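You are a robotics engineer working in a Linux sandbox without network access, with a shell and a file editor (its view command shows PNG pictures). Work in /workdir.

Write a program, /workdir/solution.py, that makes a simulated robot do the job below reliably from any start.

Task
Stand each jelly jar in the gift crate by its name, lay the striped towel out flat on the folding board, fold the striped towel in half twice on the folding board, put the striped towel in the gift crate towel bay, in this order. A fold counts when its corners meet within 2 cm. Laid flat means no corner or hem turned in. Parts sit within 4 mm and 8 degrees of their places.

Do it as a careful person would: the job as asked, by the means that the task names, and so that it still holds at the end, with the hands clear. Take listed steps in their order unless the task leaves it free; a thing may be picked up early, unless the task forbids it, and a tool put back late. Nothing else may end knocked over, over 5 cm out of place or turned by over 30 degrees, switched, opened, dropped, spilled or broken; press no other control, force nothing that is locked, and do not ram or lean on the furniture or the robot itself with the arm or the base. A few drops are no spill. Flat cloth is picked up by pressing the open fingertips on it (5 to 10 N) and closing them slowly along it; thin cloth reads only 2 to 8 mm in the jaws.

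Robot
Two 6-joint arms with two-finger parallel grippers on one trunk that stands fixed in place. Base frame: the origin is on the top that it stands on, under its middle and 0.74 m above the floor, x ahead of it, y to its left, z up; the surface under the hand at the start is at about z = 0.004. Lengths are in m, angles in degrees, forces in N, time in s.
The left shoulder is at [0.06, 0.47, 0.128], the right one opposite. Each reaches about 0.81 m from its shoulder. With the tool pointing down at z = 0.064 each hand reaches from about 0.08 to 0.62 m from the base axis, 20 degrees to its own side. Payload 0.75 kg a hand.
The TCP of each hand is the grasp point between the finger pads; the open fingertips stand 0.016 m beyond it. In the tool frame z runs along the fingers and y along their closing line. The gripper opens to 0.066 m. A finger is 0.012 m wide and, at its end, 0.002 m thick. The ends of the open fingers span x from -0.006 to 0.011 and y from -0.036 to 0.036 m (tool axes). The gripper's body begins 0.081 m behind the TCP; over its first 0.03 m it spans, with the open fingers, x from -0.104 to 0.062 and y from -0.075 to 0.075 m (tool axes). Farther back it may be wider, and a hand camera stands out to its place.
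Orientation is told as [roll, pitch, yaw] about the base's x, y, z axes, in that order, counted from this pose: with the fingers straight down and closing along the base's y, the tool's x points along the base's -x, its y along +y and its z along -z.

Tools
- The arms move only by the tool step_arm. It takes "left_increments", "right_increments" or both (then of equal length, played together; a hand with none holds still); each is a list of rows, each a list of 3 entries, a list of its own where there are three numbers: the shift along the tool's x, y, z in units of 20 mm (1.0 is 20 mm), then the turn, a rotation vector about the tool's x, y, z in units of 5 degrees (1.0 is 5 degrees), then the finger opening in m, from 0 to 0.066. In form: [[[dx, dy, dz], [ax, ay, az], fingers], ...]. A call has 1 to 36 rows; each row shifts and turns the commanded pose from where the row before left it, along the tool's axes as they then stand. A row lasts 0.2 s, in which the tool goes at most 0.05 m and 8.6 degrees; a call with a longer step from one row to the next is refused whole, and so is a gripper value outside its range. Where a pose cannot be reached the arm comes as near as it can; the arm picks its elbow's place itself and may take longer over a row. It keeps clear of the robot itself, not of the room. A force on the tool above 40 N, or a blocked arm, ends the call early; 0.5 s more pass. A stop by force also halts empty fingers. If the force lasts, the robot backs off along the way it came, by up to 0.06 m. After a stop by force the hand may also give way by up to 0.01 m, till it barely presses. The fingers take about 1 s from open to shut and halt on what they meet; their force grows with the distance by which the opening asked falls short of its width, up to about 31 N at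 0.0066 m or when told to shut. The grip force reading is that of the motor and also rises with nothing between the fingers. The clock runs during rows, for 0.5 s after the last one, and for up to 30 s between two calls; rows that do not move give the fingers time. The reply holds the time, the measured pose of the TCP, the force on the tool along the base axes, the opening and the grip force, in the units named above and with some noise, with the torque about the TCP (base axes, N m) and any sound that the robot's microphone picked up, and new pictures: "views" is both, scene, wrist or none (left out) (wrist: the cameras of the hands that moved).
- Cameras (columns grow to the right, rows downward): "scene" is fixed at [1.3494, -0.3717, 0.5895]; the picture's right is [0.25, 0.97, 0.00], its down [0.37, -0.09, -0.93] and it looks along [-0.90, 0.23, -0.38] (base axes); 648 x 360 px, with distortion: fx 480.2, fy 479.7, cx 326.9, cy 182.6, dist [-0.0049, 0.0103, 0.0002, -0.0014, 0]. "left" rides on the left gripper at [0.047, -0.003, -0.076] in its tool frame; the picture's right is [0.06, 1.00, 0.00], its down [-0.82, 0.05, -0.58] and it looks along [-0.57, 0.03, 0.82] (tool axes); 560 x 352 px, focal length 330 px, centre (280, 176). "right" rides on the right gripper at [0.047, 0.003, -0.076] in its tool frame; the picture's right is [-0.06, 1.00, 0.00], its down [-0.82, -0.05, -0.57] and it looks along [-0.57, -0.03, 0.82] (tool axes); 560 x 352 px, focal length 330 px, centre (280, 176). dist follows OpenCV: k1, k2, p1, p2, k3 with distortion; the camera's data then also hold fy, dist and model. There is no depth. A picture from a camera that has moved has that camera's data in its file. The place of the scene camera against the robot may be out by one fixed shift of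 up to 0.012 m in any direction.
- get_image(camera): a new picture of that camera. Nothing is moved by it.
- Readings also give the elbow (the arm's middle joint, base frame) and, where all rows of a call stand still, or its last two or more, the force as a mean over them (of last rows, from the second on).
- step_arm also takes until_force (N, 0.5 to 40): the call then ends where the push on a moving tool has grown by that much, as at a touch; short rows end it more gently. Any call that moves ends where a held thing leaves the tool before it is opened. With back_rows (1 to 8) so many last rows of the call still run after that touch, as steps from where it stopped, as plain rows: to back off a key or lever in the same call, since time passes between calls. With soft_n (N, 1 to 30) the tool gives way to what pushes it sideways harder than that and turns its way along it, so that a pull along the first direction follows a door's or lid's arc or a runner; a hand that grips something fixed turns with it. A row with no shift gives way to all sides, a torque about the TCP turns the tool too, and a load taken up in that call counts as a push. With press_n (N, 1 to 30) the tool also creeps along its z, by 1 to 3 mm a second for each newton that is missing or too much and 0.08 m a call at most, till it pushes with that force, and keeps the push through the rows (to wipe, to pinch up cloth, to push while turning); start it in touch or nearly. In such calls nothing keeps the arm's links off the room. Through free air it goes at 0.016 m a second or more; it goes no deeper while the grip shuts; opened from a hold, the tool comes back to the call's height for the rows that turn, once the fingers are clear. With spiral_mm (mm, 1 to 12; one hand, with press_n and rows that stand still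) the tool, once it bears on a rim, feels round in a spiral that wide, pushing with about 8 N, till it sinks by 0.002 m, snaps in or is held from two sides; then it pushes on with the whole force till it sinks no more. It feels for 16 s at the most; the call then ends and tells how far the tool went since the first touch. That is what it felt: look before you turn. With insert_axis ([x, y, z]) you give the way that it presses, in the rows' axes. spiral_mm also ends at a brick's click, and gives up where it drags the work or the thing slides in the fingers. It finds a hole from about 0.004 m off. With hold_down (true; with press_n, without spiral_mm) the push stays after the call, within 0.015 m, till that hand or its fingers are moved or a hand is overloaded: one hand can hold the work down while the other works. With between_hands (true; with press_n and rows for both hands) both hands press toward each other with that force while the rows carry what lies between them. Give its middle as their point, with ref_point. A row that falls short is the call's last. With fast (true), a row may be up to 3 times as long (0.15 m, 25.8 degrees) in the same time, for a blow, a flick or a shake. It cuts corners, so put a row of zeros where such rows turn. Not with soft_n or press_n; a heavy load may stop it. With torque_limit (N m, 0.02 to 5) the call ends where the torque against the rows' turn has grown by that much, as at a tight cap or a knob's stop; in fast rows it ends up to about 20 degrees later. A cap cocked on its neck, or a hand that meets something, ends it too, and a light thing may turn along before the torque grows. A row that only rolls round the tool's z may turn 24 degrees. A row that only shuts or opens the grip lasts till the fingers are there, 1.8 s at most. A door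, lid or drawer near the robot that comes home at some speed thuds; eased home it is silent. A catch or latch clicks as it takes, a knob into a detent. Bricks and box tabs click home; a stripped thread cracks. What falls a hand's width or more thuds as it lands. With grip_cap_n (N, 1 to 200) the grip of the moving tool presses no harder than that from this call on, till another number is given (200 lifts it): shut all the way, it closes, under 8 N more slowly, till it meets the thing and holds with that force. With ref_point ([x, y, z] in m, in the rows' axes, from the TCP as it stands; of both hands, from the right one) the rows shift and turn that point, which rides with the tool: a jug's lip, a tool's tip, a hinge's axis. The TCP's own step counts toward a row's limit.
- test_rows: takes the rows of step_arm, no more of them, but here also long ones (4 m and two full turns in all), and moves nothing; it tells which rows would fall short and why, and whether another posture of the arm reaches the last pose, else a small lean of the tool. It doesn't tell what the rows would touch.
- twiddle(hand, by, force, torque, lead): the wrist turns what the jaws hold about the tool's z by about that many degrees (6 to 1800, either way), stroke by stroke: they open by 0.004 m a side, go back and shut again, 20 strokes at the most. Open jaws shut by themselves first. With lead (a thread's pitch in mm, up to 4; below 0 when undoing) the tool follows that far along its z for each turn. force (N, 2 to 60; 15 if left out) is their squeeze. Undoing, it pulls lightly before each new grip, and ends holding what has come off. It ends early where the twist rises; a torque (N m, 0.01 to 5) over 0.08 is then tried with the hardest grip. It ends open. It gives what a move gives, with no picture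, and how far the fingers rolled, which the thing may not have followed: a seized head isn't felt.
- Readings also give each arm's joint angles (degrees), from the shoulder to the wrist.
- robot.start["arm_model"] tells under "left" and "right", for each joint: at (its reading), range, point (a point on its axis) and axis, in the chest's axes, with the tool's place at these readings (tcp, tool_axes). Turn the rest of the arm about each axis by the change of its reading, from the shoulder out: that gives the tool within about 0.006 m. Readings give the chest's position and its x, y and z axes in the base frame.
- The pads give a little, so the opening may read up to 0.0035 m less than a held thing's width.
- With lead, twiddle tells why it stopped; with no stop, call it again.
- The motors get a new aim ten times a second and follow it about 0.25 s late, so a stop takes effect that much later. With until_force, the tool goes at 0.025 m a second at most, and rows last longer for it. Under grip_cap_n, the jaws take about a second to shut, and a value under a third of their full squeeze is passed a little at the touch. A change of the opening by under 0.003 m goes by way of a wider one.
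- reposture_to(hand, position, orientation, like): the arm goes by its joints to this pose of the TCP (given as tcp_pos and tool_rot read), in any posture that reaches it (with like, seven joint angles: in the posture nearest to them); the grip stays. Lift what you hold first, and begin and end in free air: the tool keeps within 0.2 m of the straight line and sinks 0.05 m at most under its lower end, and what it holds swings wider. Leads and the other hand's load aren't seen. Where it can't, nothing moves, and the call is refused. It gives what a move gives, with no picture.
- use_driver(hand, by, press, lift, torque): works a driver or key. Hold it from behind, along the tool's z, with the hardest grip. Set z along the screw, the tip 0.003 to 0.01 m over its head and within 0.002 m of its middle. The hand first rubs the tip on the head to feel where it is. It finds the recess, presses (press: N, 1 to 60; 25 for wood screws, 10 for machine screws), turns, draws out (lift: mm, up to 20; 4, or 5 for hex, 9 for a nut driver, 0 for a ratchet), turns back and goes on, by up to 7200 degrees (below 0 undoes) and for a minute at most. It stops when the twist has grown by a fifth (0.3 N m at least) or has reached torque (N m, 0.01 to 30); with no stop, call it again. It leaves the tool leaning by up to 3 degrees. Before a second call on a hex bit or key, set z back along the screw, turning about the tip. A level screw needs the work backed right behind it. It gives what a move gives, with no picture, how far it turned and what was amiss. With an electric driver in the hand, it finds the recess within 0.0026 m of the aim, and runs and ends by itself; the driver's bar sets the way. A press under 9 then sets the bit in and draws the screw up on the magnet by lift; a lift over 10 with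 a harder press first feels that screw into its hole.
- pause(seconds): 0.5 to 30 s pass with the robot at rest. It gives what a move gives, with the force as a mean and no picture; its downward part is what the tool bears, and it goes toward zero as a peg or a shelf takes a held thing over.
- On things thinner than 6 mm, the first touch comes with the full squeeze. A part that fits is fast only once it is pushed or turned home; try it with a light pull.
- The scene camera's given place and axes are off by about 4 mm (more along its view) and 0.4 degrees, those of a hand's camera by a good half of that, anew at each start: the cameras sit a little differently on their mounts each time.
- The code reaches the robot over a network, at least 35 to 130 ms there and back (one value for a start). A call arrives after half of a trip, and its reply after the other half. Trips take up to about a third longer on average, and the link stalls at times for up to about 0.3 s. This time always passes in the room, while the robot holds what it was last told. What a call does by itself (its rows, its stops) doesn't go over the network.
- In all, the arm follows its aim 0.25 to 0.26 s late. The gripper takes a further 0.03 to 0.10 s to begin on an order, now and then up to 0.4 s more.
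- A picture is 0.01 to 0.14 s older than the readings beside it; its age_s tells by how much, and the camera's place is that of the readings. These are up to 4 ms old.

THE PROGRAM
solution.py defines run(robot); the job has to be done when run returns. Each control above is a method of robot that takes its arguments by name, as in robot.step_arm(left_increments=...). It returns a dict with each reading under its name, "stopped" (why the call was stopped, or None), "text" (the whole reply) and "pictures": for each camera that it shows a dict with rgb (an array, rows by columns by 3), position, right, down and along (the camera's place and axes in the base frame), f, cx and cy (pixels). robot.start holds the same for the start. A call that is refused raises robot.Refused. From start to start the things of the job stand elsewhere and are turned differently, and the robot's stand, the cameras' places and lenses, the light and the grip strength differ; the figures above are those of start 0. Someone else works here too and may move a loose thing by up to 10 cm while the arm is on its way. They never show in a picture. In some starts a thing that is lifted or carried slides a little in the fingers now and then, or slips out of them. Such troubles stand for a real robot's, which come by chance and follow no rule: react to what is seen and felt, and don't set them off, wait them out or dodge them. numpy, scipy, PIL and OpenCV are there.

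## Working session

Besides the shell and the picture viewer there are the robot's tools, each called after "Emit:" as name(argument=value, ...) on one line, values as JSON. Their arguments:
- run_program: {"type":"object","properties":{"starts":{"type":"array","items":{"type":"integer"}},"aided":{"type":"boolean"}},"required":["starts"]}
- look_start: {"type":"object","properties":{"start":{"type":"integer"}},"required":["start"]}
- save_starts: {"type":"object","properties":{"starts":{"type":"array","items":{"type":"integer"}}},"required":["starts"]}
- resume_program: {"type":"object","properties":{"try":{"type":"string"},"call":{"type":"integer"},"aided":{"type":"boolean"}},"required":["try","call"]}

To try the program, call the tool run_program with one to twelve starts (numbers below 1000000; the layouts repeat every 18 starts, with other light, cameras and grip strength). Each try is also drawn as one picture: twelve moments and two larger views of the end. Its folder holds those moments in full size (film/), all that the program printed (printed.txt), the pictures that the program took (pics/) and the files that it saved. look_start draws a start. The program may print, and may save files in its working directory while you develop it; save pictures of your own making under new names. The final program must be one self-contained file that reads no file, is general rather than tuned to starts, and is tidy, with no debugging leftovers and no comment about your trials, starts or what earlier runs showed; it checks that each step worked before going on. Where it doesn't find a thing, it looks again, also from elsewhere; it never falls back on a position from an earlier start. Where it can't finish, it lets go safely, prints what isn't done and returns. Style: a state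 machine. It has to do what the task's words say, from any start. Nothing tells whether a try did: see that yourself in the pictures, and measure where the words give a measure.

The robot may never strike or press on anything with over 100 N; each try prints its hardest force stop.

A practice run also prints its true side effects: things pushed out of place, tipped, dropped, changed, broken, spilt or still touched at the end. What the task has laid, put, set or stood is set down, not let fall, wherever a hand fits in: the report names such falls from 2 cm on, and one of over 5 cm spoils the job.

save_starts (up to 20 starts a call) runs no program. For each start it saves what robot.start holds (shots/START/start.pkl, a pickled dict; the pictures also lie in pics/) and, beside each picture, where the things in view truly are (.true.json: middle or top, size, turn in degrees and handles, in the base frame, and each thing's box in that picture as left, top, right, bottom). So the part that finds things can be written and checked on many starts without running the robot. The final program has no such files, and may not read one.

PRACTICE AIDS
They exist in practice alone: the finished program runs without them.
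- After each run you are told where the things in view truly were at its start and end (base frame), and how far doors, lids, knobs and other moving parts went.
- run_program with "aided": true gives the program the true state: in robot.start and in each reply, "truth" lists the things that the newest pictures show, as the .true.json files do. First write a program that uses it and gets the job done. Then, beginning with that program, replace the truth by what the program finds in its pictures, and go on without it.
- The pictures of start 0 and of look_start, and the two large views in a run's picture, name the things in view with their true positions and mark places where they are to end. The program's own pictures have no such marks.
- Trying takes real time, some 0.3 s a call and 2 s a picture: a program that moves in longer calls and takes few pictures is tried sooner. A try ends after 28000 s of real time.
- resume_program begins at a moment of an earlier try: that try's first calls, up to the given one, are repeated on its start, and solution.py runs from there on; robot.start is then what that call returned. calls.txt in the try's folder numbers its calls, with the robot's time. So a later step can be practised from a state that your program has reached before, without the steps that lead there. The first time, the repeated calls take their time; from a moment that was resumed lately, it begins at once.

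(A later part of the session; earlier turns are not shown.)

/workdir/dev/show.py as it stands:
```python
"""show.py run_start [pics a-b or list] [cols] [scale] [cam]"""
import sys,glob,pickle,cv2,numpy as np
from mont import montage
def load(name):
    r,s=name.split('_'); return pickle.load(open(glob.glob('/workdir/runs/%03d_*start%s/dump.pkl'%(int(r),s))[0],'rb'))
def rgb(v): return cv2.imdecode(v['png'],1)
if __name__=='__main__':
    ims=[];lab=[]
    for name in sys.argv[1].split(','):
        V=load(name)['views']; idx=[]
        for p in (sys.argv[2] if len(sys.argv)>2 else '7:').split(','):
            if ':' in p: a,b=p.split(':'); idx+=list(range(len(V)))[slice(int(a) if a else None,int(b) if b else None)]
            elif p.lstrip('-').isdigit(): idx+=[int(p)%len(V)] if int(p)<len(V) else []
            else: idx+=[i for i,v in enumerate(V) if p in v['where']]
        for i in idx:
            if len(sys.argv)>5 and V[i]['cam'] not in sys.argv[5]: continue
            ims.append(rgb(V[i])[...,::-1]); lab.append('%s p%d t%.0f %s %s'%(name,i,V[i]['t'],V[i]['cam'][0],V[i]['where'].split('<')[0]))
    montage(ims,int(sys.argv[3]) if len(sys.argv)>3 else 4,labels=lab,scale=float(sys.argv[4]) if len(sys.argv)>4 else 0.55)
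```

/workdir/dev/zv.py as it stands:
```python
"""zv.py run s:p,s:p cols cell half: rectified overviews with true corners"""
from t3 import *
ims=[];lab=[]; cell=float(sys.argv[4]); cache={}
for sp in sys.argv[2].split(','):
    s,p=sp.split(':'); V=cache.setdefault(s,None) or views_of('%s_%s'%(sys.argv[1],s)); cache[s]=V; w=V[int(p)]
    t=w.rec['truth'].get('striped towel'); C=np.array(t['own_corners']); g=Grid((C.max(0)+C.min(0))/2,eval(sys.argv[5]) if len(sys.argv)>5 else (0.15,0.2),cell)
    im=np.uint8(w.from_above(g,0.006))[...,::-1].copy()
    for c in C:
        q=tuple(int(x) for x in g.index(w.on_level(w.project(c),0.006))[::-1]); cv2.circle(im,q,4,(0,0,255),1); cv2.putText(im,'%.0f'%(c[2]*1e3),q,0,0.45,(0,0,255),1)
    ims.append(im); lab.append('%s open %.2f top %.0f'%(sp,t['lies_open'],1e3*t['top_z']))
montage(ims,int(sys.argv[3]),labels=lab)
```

View /workdir/tmp/m.png

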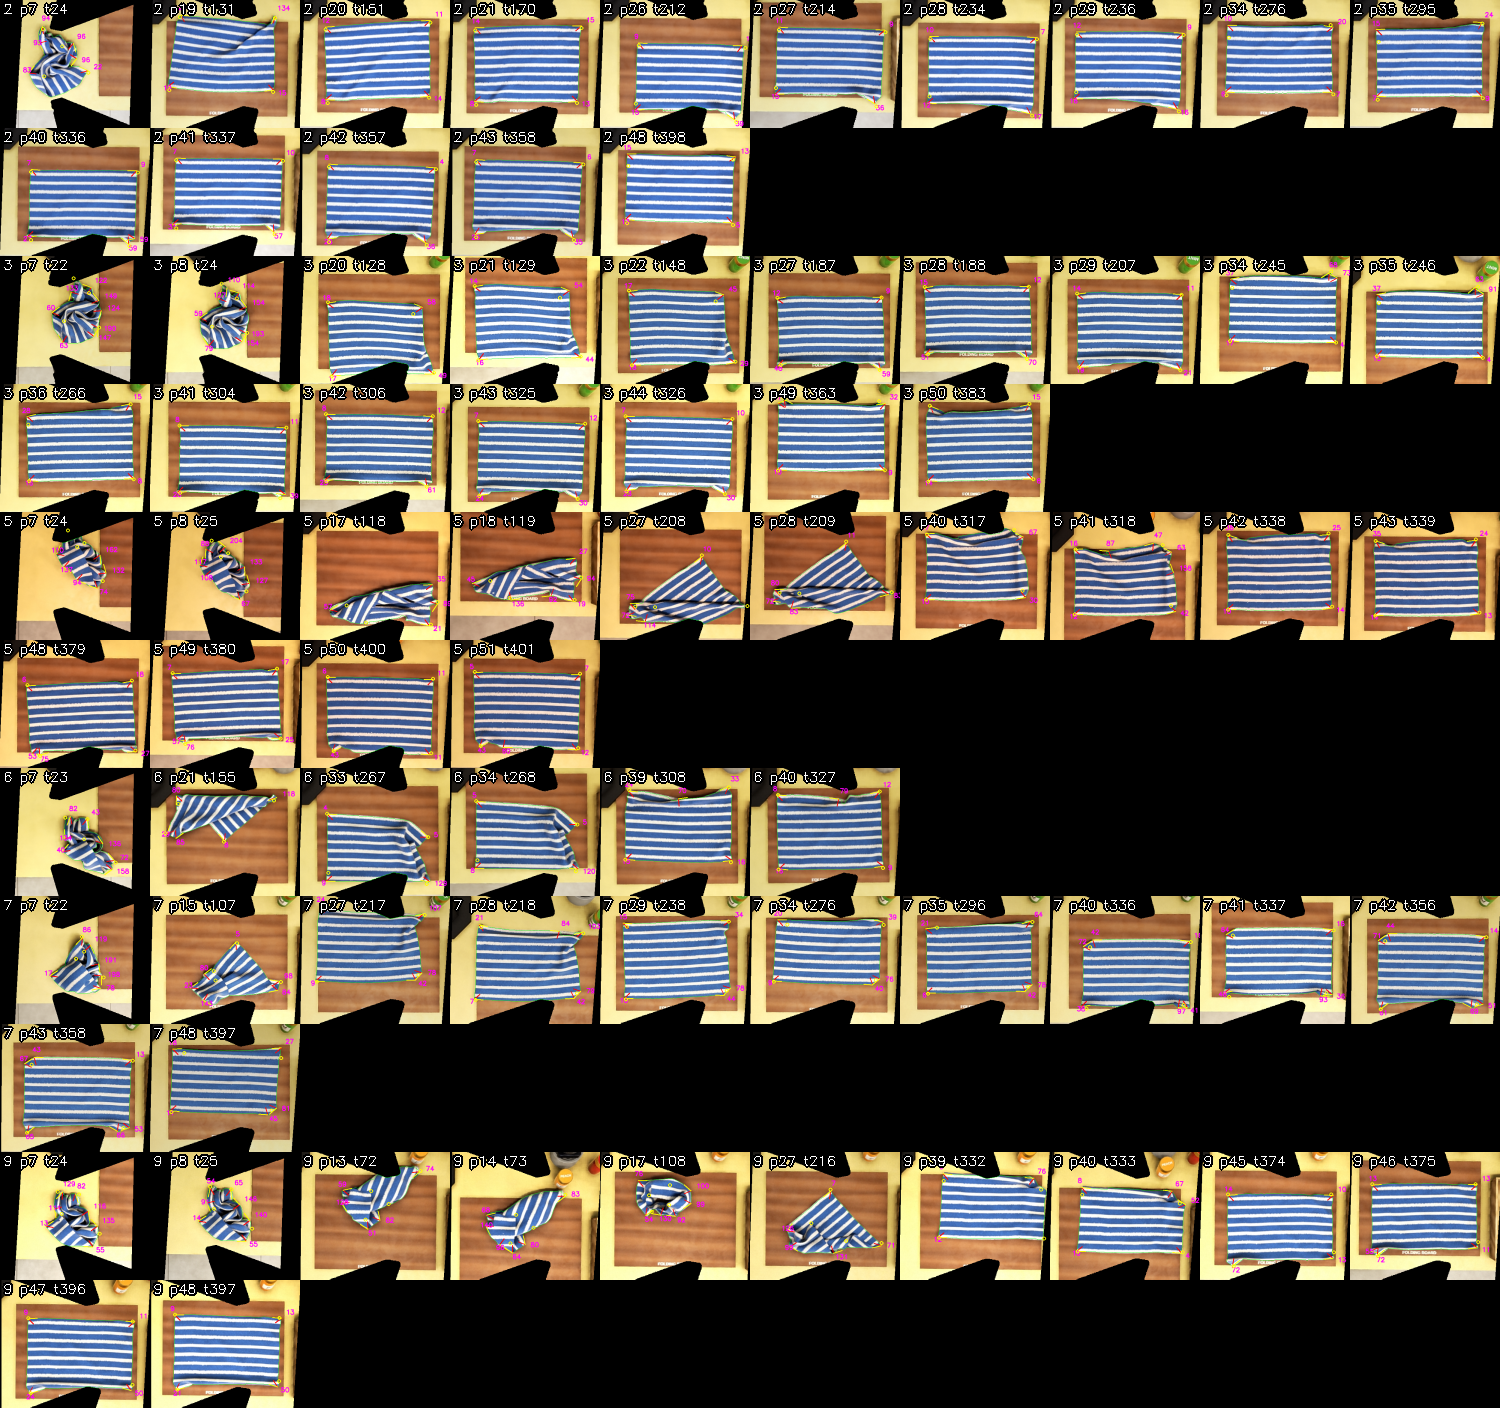

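```bash
cd /workdir/runs; grep -B3 -m2 '^STRETCH' 020_start1/dbg.txt | cut -c1-330; grep -B1 -m1 '^STRETCH' 020_start3/dbg.txt | cut -c1-330; for s in 2 5; do grep -h '^OPEN' 020_start$s/dbg.txt | sed -E 's/OPEN Frame\(centre=array\(//; s/\), yaw=np.float64\((-?[0-9]+\.[0-9])[0-9]*\)\)/ \1/' | cut -c1-220; done; cd ../dev; python zv.py 20 2:20,2:21,2:27,2:29,2:34,2:35,3:28,3:29,5:49,5:51,3:42,3:44 4 0.0011 '(0.15,0.2)'
```

```text
#46 t66 pinch<take<hand_over  L2 [0.2714, 0.0003, 0.0331] [-2.9, -0.4, -108.7] F[-2.8, 6.5, -1.8] w0.0023 
#47 t68 carry<open_diagonal<handle  L8 [0.2787, 0.0699, 0.2886] [-2.4, -0.2, -90.7] F[-6.6, 11.9, -7.1] w0.0023 R8 [0.2797, -0.1639, 0.2885] [0.4, -1.0, 91.7] F[-6.5, -7.9, -6.6] w0.0026 
#48 t69 open_diagonal<handle<run {'until_force': 12} R3 [0.2807, -0.1679, 0.2885] [0.4, -0.9, 91.5] F[-5.9, -8.9, -7.5] w0.0026 stopped in row 1 (right hand): the force on the tool changed by as much as was asked; the commanded pose now lies on the row's line, as far along as the tool got
STRETCH stopped in row 1 (right hand): the force on the tool changed by as much as was asked; the commanded pose now lies on the row's line, as far along as the tool got 0.2297745877230033 0.0023 0.0026
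--
#87 t148 pinch<take<hand_over  L2 [0.2709, -0.0862, 0.0404] [-1.8, -0.3, -47.3] F[2.4, -7.8, 2.2] w0.0029 
#88 t151 carry<open_diagonal<handle  L10 [0.2822, 0.0706, 0.2887] [-2.2, -0.5, -89.7] F[-7.5, 11.7, -8.2] w0.0029 R10 [0.2822, -0.1648, 0.2871] [0.4, 1.0, -88.8] F[-6.0, -9.0, -7.2] w0.0023 
#89 t152 open_diagonal<handle<run {'until_force': 12} R3 [0.2821, -0.1678, 0.2864] [0.3, 0.9, -88.7] F[-5.1, -8.4, -7.8] w0.0023 stopped in row 1 (right hand): the force on the tool changed by as much as was asked; the commanded pose now lies on the row's line, as far along as the tool got
STRETCH stopped in row 1 (right hand): the force on the tool changed by as much as was asked; the commanded pose now lies on the row's line, as far along as the tool got 0.2296525192083838 0.0029 0.0023
#44 t74 open_diagonal<handle<run {'until_force': 12} R3 [0.2771, -0.3064, 0.2913] [1.5, 0.4, 89.4] F[-5.0, -1.8, -5.6] w0.0028 stopped in row 3 (right hand): the force on the tool changed by as much as was asked; the commanded pose now lies on the row's line, as far along as the tool got
STRETCH stopped in row 3 (right hand): the force on the tool changed by as much as was asked; the commanded pose now lies on the row's line, as far along as the tool got 0.3061775052173723 0.0036 0.0028
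[ 0.2546, -0.2106]), yaw=np.float32(-3.567093)) [0.249 0.347] [0.024 0.007 0.015 0.017] [29, 8, 15, 134] 0-1 [-246, 6, -2] 3-2 [-244, 35, -13] 0-3 [4, 317, 15] 1-2 [6, 346, 4] spread 426 open 0.90 top 25 c0 [0.134, -0.03
[ 0.2874, -0.1991]), yaw=np.float32(3.0012207)) [0.2517 0.3505] [0.008 0.007 0.01  0.007] [16, 6, 14, 13] 0-1 [-250, 4, -9] 3-2 [-245, -7, -7] 0-3 [-23, 349, 2] 1-2 [-18, 338, 4] spread 435 open 0.98 top 18 c0 [0.16, -0.
[ 0.2939, -0.199 ]), yaw=np.float32(0.5159607)) [0.2534 0.3505] [0.007 0.003 0.009 0.008] [14, 9, 14, 16] 0-1 [-250, 15, -9] 3-2 [-248, -3, -8] 0-3 [-8, 354, 3] 1-2 [-6, 336, 4] spread 434 open 0.99 top 18 c0 [0.175, -0.
[ 0.3479, -0.168 ]), yaw=np.float32(-1.9369583)) [0.2364 0.3531] [0.004 0.009 0.024 0.004] [11, 18, 38, 9] 0-1 [-247, 30, -2] 3-2 [-194, 10, 2] 0-3 [8, 355, -1] 1-2 [61, 335, 3] spread 413 open 0.88 top 25 c0 [0.243, 0.0
[ 0.3123, -0.1888]), yaw=np.float32(-1.0593872)) [0.248  0.3526] [0.004 0.02  0.013 0.004] [11, 12, 17, 8] 0-1 [-255, 16, -3] 3-2 [-192, 3, 2] 0-3 [1, 355, 0] 1-2 [64, 342, 5] spread 425 open 0.91 top 21 c0 [0.199, -0.00
[ 0.2709, -0.1942]), yaw=np.float32(-0.037147522)) [0.2249 0.3529] [0.005 0.005 0.002 0.007] [12, 7, 10, 22] 0-1 [-231, -9, -8] 3-2 [-192, 8, 0] 0-3 [-42, 339, 0] 1-2 [-3, 356, 8] spread 419 open 0.87 top 28 c0 [0.157, -
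[ 0.287, -0.195]), yaw=np.float32(0.10999298)) [0.2368 0.353 ] [0.014 0.001 0.004 0.008] [12, 8, 9, 30] 0-1 [-249, -1, -4] 3-2 [-193, 3, 0] 0-3 [-61, 346, 4] 1-2 [-5, 350, 8] spread 432 open 0.89 top 21 c0 [0.163, -0.019
[ 0.3385, -0.1839]), yaw=np.float32(-0.8499832)) [0.2312 0.355 ] [0.004 0.009 0.026 0.001] [8, 31, 55, 6] 0-1 [-245, 28, 3] 3-2 [-227, 0, -1] 0-3 [2, 356, 4] 1-2 [20, 328, 0] spread 421 open 0.87 top 34 c0 [0.231, 0.0, 0
[ 0.315 , -0.1908]), yaw=np.float32(-2.1114578)) [0.2459 0.3542] [0.003 0.009 0.022 0.002] [7, 26, 33, 9] 0-1 [-252, 31, 1] 3-2 [-251, 0, 0] 0-3 [8, 357, 4] 1-2 [9, 326, 3] spread 432 open 0.93 top 27 c0 [0.205, -0.004, 
[ 0.2702, -0.1943]), yaw=np.float32(-1.4050903)) [0.2231 0.3561] [0.002 0.002 0.001 0.007] [16, 12, 7, 14] 0-1 [-218, 0, -6] 3-2 [-191, 4, -7] 0-3 [-21, 349, 0] 1-2 [6, 353, -1] spread 412 open 0.88 top 28 c0 [0.175, -0.
[ 0.2606, -0.198 ]), yaw=np.float32(1.4560242)) [0.2311 0.3358] [0.008 0.008 0.009 0.027] [18, 12, 44, 65] 0-1 [-216, 3, 0] 3-2 [-202, -28, 0] 0-3 [15, -290, 0] 1-2 [29, -321, 0] spread 373 open 0.83 top 32 c0 [0.158, -0
[ 0.2933, -0.1927]), yaw=np.float32(0.72047424)) [0.2508 0.344 ] [0.004 0.004 0.005 0.005] [36, 14, 16, 25] 0-1 [-249, 1, 6] 3-2 [-244, -12, 11] 0-3 [5, -334, -5] 1-2 [10, -347, 0] spread 421 open 0.98 top 22 c0 [0.169, 
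[ 0.3552, -0.1862]), yaw=np.float32(2.5953064)) [0.2333 0.3522] [0.002 0.013 0.002 0.003] [7, 58, 27, 17] 0-1 [-236, -42, 9] 3-2 [-233, -12, 12] 0-3 [15, -348, -7] 1-2 [18, -318, -4] spread 421 open 0.89 top 25 c0 [0.246
[ 0.328 , -0.1904]), yaw=np.float32(-1.338707)) [0.2505 0.3509] [0.004 0.023 0.005 0.002] [5, 43, 13, 10] 0-1 [-247, -20, 5] 3-2 [-248, 6, 10] 0-3 [-6, -351, -5] 1-2 [-7, -325, 0] spread 428 open 0.97 top 19 c0 [0.2, -0.
```

View /workdir/tmp/m.png

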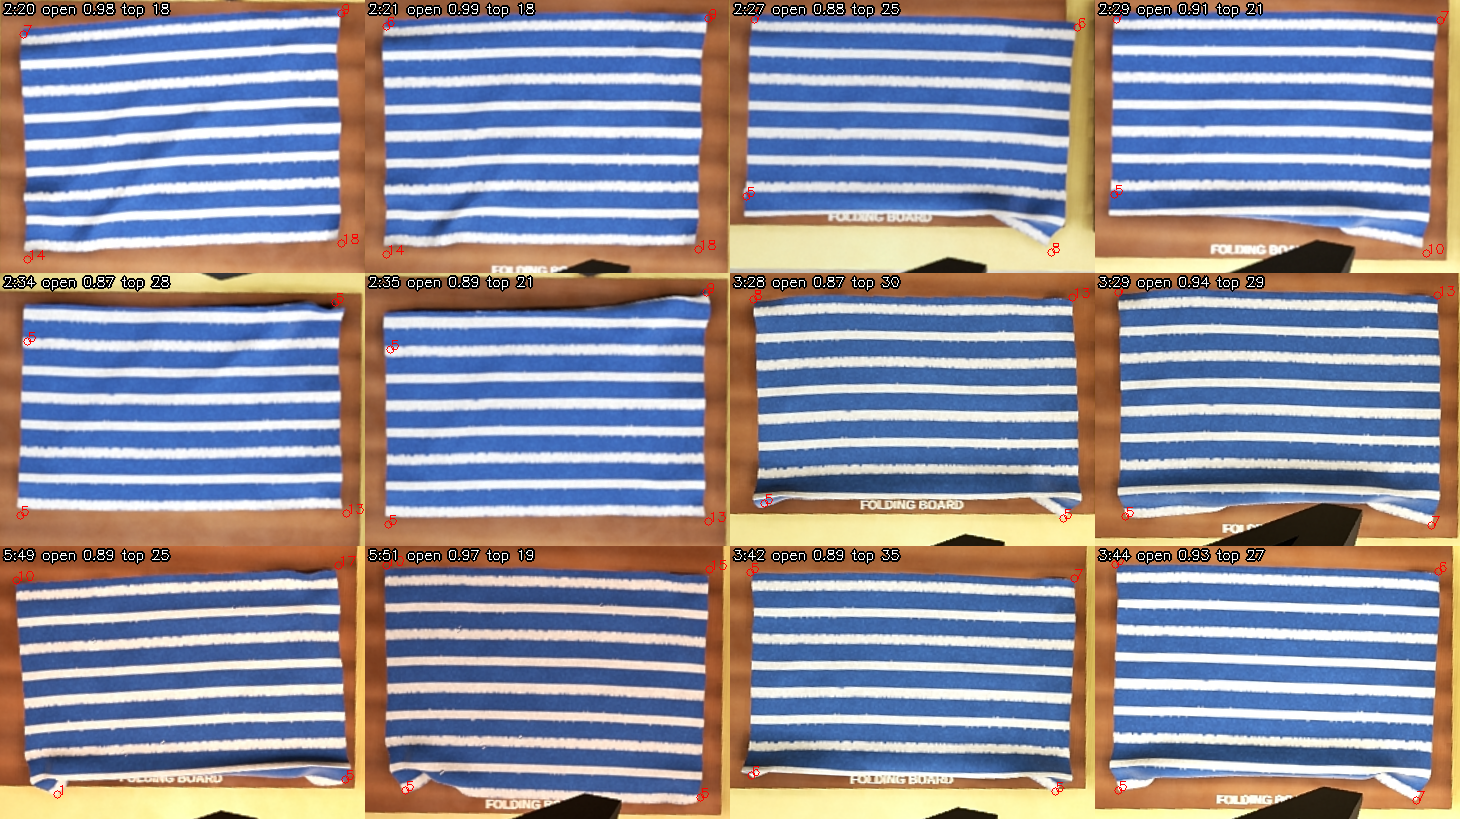

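```bash
cd /workdir/runs; awk '/^RESULT flat/{f=1} f' 020_start6/dbg.txt | cut -c1-250 | head -22; awk '/^RESULT fold1/{f=1} f' 020_start6/dbg.txt | cut -c1-250 | head -14; cd ../dev; python show.py 20_6 '40:' 4 0.6
```

```text
RESULT flat 0-1 [249, 2, -7] 3-2 [255, 11, 0] 0-3 [5, -348, 0] 1-2 [11, -339, 7] spread 427 open 0.95 top 29 c0 [0.372, -0.361, 0.005] | size [0.2494 0.3471] gaps [0.002 0.005 0.007 0.007] yaw 1.3 [ 0.2462 -0.1912]
#186 t334 come_down<touch_down<pinch  L26 [0.2529, -0.055, 0.0331] [4.0, 1.3, -87.7] F[0.6, -3.2, 3.5] w0.0608 R26 [0.252, -0.3262, 0.0409] [-0.4, -0.6, 86.1] F[0.2, 0.1, 3.5] w0.0601  stops so far: 1
#187 t335 settle<come_down<touch_down  L1 [0.2402, -0.059, 0.0322] [3.8, 1.4, -89.3] F[3.0, -9.2, 0.9] w0.0608 R1 [0.2512, -0.3269, 0.0395] [-0.2, -0.4, 86.1] F[2.3, 0.5, 2.9] w0.0601  stops so far: 1
#188 t336 settle<come_down<touch_down  L1 [0.239, -0.0584, 0.0313] [3.5, 1.5, -89.6] F[-1.6, 5.2, -2.9] w0.0608 R1 [0.248, -0.3272, 0.0378] [0.4, 0.4, 86.1] F[0.6, -1.4, 1.6] w0.0601  stops so far: 1
#189 t336 touch_down<pinch<fold_lengthwise  L2 [0.2406, -0.064, 0.0312] [3.9, -0.1, -89.8] F[0.2, -2.0, 3.1] w0.0608 R2 [0.249, -0.3266, 0.0259] [-0.1, 0.0, 86.3] F[1.9, -1.0, 4.3] w0.0601  stops so far: 1
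#190 t339 press<pinch<fold_lengthwise {'press_n': 7} L5 [0.2415, -0.0662, 0.0213] [3.8, -0.9, -90.1] F[1.6, -6.3, 7.6] w0.0572 R5 [0.249, -0.3261, 0.0216] [-0.2, 0.0, 86.3] F[-0.2, -2.4, 13.2] w0.0601  stops so far: 1
#191 t340 press<pinch<fold_lengthwise {'press_n': 7} L3 [0.2425, -0.0662, 0.0213] [3.6, -1.0, -90.1] F[-1.8, 8.3, 8.7] w0.0601 R3 [0.2488, -0.3261, 0.0217] [-0.1, 0.0, 86.4] F[-4.2, -2.4, 7.2] w0.0601  stops so far: 1
PRESSED tilt -0.23 z 5.9 Fz 8.7 Tx -0.00 xy [ 0.2443 -0.0622] w 60.1 tilt 0.05 z 5.3 Fz 7.2 Tx 0.19 xy [ 0.2484 -0.3269] w 60.1
#192 t345 pinch<fold_lengthwise<run {'press_n': 7} L10 [0.2443, -0.0671, 0.0213] [3.6, -1.4, -89.9] F[-3.6, 10.9, 8.1] w0.0025 R10 [0.2501, -0.3244, 0.0217] [0.1, -0.2, 86.7] F[0.7, 1.7, 7.6] w0.0022  stops so far: 1
#193 t346 pinch<fold_lengthwise<run  L2 [0.244, -0.0629, 0.0329] [3.3, 1.9, -89.7] F[-6.0, 19.6, -1.3] w0.0025 R2 [0.2438, -0.3286, 0.0397] [1.4, 0.8, 86.3] F[-0.2, -0.7, -6.0] w0.0022  stops so far: 1
WIDTHS [0.0025, 0.0022]
#194 t348 fold_lengthwise<run<run  L6 [0.2012, -0.0609, 0.1216] [3.2, 3.2, -88.6] F[0.7, -0.6, -6.0] w0.0025 R6 [0.208, -0.3258, 0.1451] [1.3, 0.9, 86.3] F[0.5, 0.4, -4.5] w0.0022  stops so far: 1
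#195 t349 lay<finish<fold_lengthwise  L3 [0.1494, -0.0658, 0.1275] [3.5, 2.6, -88.6] F[4.3, -25.1, 3.4] w0.0025 R3 [0.1549, -0.3259, 0.1511] [0.6, 0.3, 86.2] F[4.2, 3.2, 1.8] w0.0022  stops so far: 1
#196 t350 settle<lay<finish  L1 [0.1499, -0.0646, 0.1493] [3.9, 0.5, -88.1] F[0.5, 1.0, -5.4] w0.0025  stops so far: 1
#197 t350 settle<lay<finish  L1 [0.1502, -0.0673, 0.157] [4.2, -1.2, -88.0] F[3.2, -22.8, 4.4] w0.0025 R1 [0.1551, -0.3267, 0.1512] [0.4, 0.4, 86.2] F[2.3, 1.5, 0.3] w0.0022  stops so far: 1
#198 t350 PIC41 scene lay<finish<fold_lengthwise [[0.147, -0.369, 0.062], [0.147, -0.357, 0.022], [0.159, -0.005, 0.055], [0.162, -0.022, 0.046]] 0.16 0.157
UP 0-1 [0, -12, 40] 3-2 [3, -17, -9] 0-3 [-15, -347, 16] 1-2 [-12, -352, -33] spread 364 open 0.16 top 157 c0 [0.147, -0.369, 0.062]
#199 t354 lay<finish<fold_lengthwise  L12 [0.2897, -0.0664, 0.0419] [4.0, -1.0, -88.8] F[-9.2, 22.6, -2.1] w0.0025 R12 [0.2986, -0.3236, 0.0282] [0.3, 0.0, 86.0] F[-6.5, -3.2, 1.5] w0.0022  stops so far: 1
#200 t355 settle<lay<finish  L1 [0.2945, -0.065, 0.0292] [3.6, 0.8, -88.7] F[-9.3, 22.2, -0.6] w0.0025 R1 [0.3052, -0.3217, 0.0293] [-0.1, -0.2, 86.3] F[-6.7, -2.1, -0.4] w0.0022  stops so far: 1
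#201 t355 PIC42 right lay<finish<fold_lengthwise [[0.245, -0.366, 0.005], [0.199, -0.362, 0.012], [0.189, -0.007, 0.005], [0.21, -0.019, 0.006]] 0.51 0.029
DOWN 0-1 [46, -4, -7] 3-2 [21, -12, 1] 0-3 [35, -347, -1] 1-2 [10, -355, 7] spread 363 open 0.51 top 29 c0 [0.245, -0.366, 0.005]
#202 t356 let_go<finish<fold_lengthwise  L5 [0.3077, -0.0644, 0.0281] [3.5, 1.1, -88.8] F[-11.3, 22.9, -1.0] w0.0284 R5 [0.3179, -0.3214, 0.0281] [-0.1, -0.3, 86.4] F[-2.4, 0.1, 1.0] w0.0277  stops so far: 1
RESULT fold1 0-1 [42, -3, -5] 3-2 [22, -11, 1] 0-3 [39, -348, -1] 1-2 [19, -356, 5] spread 364 open 0.55 top 21 c0 [0.248, -0.368, 0.005] | size [0.1447 0.3546] gaps [0.01  0.005 0.016 0.008] yaw 3.3 [ 0.2608 -0.1862]
#215 t377 come_down<touch_down<pinch  R15 [0.2678, -0.1877, 0.041] [0.4, -0.6, -1.9] F[0.9, 0.4, 3.6] w0.0598  stops so far: 1
#216 t378 settle<come_down<touch_down  R1 [0.2606, -0.1852, 0.0396] [0.1, -0.4, -1.2] F[2.4, 0.9, 1.9] w0.0598  stops so far: 1
#217 t379 touch_down<pinch<fold_across  R2 [0.2602, -0.1849, 0.027] [-0.1, -0.3, -1.2] F[2.3, 0.1, 3.6] w0.0598  stops so far: 1
#218 t380 press<pinch<fold_across {'press_n': 7} R5 [0.2607, -0.1839, 0.022] [0.3, -0.5, -1.2] F[-0.1, -0.5, 14.4] w0.0601  stops so far: 1
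#219 t382 press<pinch<fold_across {'press_n': 7} R3 [0.2605, -0.1842, 0.0222] [0.0, -0.4, -1.3] F[-2.5, -5.2, 6.6] w0.0601  stops so far: 1
PRESSED tilt -0.27 z 5.7 Fz 6.6 Tx -0.25 xy [ 0.2604 -0.1851] w 60.1
#220 t386 pinch<fold_across<run {'press_n': 7} R10 [0.26, -0.1824, 0.022] [-0.2, -0.5, -1.2] F[0.3, 2.8, 8.9] w0.0022  stops so far: 1
#221 t387 pinch<fold_across<run  R2 [0.254, -0.1884, 0.0343] [-1.8, 1.0, -1.5] F[-0.3, 0.7, -5.6] w0.0022  stops so far: 1
WIDTHS 0.0022
#222 t390 fold_across<run<run  R8 [0.2594, -0.2053, 0.1909] [-1.8, 1.1, -1.7] F[0.2, 1.0, -5.2] w0.0022  stops so far: 1
#223 t390 lay<finish<fold_across  R2 [0.2611, -0.237, 0.1971] [-1.1, 0.7, -1.7] F[4.7, 6.5, 3.4] w0.0022  stops so far: 1
#224 t391 settle<lay<finish  R1 [0.2612, -0.2411, 0.2031] [0.2, 0.0, -1.7] F[4.2, 6.8, 2.7] w0.0022  stops so far: 1
#225 t391 PIC46 scene lay<finish<fold_across [[0.256, -0.299, 0.005], [0.231, -0.275, 0.019], [0.216, -0.272, 0.018], [0.233, -0.166, 0.005]] 0.13 0.201
```

View /workdir/tmp/m.png

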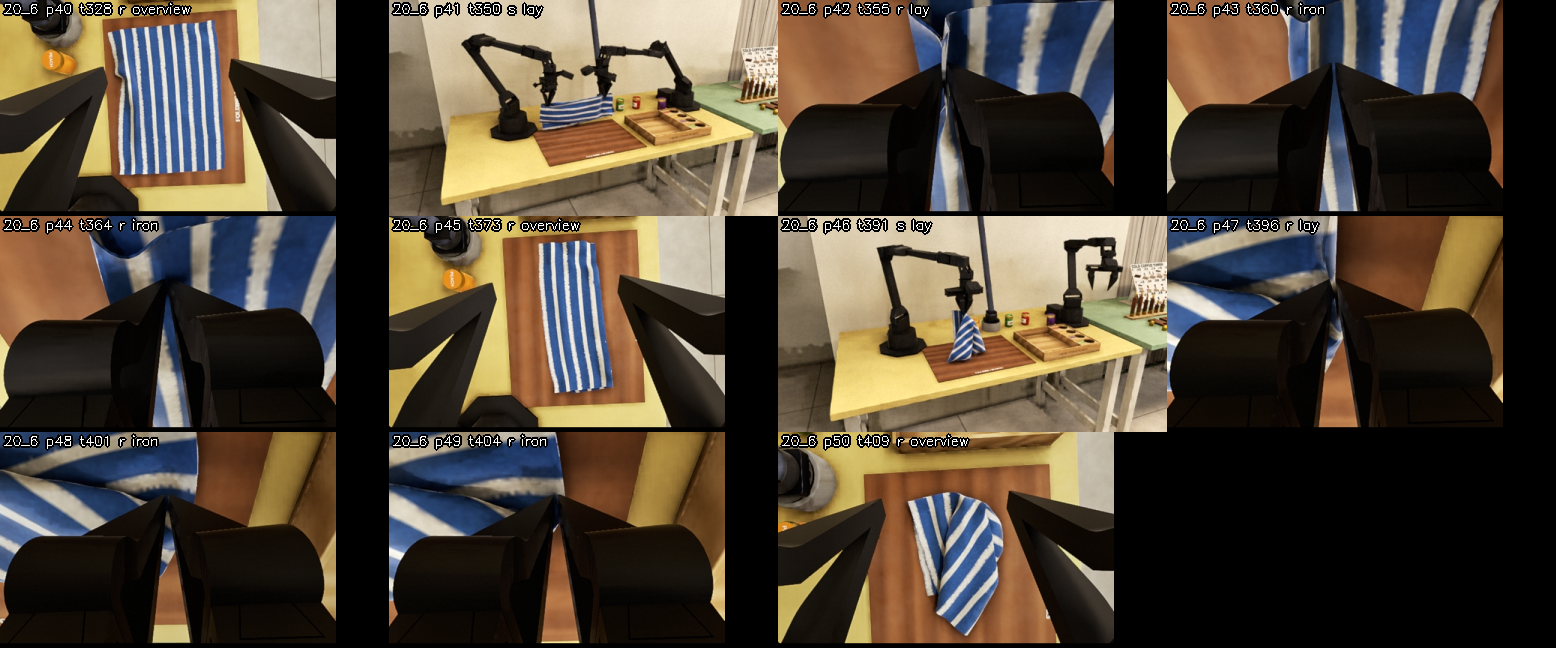

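```bash
cd /workdir/runs; awk '/^OPEN/{n++} n==4' 020_start2/dbg.txt | grep -E 'drag|^OPEN' | cut -c1-210 | tail -5; for s in 0 9 12; do grep -E 'above 40|over 40|blocked|exceed' 020_start$s/dbg.txt | cut -c1-260 | head -2; done; grep -h 'stopped' 020_start{0,9,12}/dbg.txt | grep -v until_force | cut -c1-280;  cd ../dev; python zv.py 20 7:28,7:29,7:34,7:35,7:41,7:43,7:48,3:21,3:22,9:40,9:46,9:48 4 0.0012 '(0.15,0.2)'
```

```text
#123 t220 come_down<touch_down<drag  L20 [0.2775, -0.0295, 0.0463] [-1.2, -0.4, -68.1] F[1.0, -0.5, 4.0] w0.0402 R20 [0.2673, -0.2864, 0.0431] [1.7, -2.1, 39.2] F[1.8, 0.1, 4.2] w0.0402 
#126 t222 touch_down<drag<slide  L2 [0.2704, -0.0373, 0.0328] [-1.6, 0.3, -69.2] F[-3.4, 7.3, 1.9] w0.0402 R2 [0.2597, -0.28, 0.0287] [2.0, -2.2, 40.6] F[0.9, 0.4, 3.9] w0.0402 
#127 t224 drag<slide<handle {'press_n': 4} L5 [0.2713, -0.0406, 0.0252] [-1.6, -0.6, -69.1] F[4.6, -7.2, 10.5] w0.0402 R5 [0.2607, -0.2791, 0.0222] [2.0, -2.4, 40.6] F[1.1, -1.4, 11.0] w0.0402 
#128 t226 drag<slide<handle {'press_n': 4} L7 [0.2299, -0.063, 0.0255] [-1.5, -0.8, -68.5] F[-2.6, 14.3, 6.1] w0.0398 R7 [0.2228, -0.2999, 0.0227] [2.1, -3.6, 40.5] F[7.6, 3.6, 9.8] w0.0402 
#129 t227 lift_off<drag<slide  L3 [0.2209, -0.0639, 0.0756] [-1.5, 1.9, -69.6] F[-6.1, 19.8, -1.6] w0.0402 R3 [0.2123, -0.3058, 0.0741] [2.5, 0.7, 41.1] F[-0.3, -0.6, -6.3] w0.0402 
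STRETCH stopped in row 1 (right hand): the force on the tool changed by as much as was asked; the commanded pose now lies on the row's line, as far along as the tool got 0.22838372806747065 0.002 0.0017
STRETCH stopped in row 1 (right hand): the force on the tool changed by as much as was asked; the commanded pose now lies on the row's line, as far along as the tool got 0.22841577530636048 0.002 0.0024
STRETCH stopped in row 1 (right hand): the force on the tool changed by as much as was asked; the commanded pose now lies on the row's line, as far along as the tool got 0.23077542650596228 0.0024 0.002
STRETCH stopped in row 1 (right hand): the force on the tool changed by as much as was asked; the commanded pose now lies on the row's line, as far along as the tool got 0.22883736979566788 0.0037 0.002
#236 t398 settle<come_down<touch_down  L2 [0.2143, -0.1403, 0.0859] [-0.8, -16.9, -105.4] F[-2.7, 11.3, -2.2] w0.0524 stopped in row 2 (left hand): the force on the tool passed its limit at 40 N (the readings are from after the stop) (hand on the other arm); the commanded pose is
#244 t412 lift_off<release<put_down  L3 [0.2164, -0.1217, 0.0607] [0.6, -10.6, -103.7] F[-7.6, 25.3, -2.8] w0.0496 stopped in row 3 (left hand): the force on the tool passed its limit at 40 N (the readings are from after the stop) (hand on the other arm); the commanded pose is no
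#58 t101 carry<hand_over<handle  R36 [0.2555, -0.195, 0.4348] [16.9, -15.1, 2.8] F[4.2, 8.0, 9.4] w0.0 stopped in row 14 (right hand): the held thing left the tool; the commanded pose is now the measured one
#85 t148 come_down<touch_down<pinch  L4 [0.2631, -0.0641, 0.1036] [-4.5, -3.1, -82.3] F[3.9, -7.1, 1.3] w0.0518 stopped in row 4 (left hand): the force on the tool passed its limit at 40 N (the readings are from after the stop) (hand on the other arm); the commanded pose is now t
#101 t173 come_down<touch_down<pinch  L4 [0.2397, -0.0912, 0.0842] [-5.2, -4.2, -71.5] F[6.9, -17.1, 2.9] w0.0524 stopped in row 4 (left hand): the force on the tool passed its limit at 40 N (the readings are from after the stop) (hand on the other arm); the commanded pose is now
STRETCH stopped in row 1 (right hand): the force on the tool changed by as much as was asked; the commanded pose now lies on the row's line, as far along as the tool got 0.27568393298221994 0.0017 0.0022
STRETCH stopped in row 3 (right hand): the force on the tool changed by as much as was asked; the commanded pose now lies on the row's line, as far along as the tool got 0.323301765963689 0.005 0.0025
STRETCH stopped in row 1 (right hand): the force on the tool changed by as much as was asked; the commanded pose now lies on the row's line, as far along as the tool got 0.23013381807780214 0.0022 0.0032
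STRETCH stopped in row 1 (right hand): the force on the tool changed by as much as was asked; the commanded pose now lies on the row's line, as far along as the tool got 0.2369239987535996 0.0058 0.0014
STRETCH stopped in row 1 (right hand): the force on the tool changed by as much as was asked; the commanded pose now lies on the row's line, as far along as the tool got 0.22652891255492735 0.0029 0.0029
STRETCH stopped in row 1 (right hand): the force on the tool changed by as much as was asked; the commanded pose now lies on the row's line, as far along as the tool got 0.2267541317916757 0.0036 0.0029
#219 t420 settle<come_down<touch_down  L1 [0.2403, -0.1193, 0.0658] [1.8, -11.0, -97.6] F[-2.0, 2.0, 1.1] w0.0526 stopped in row 1 (left hand): the force on the tool passed its limit at 40 N (the readings are from after the stop) (hand on the other arm); the commanded pose is now
#230 t437 come_down<touch_down<pinch  L5 [0.2626, -0.0787, 0.0226] [-1.1, 0.2, -93.7] F[3.4, -4.8, 0.3] w0.0536 stopped in row 5 (left hand): the force on the tool passed its limit at 42 N (the readings are from after the stop); the commanded pose is now the measured one stops so
STRETCH stopped in row 1 (right hand): the force on the tool changed by as much as was asked; the commanded pose now lies on the row's line, as far along as the tool got 0.23242293270800157 0.005 0.0032
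```

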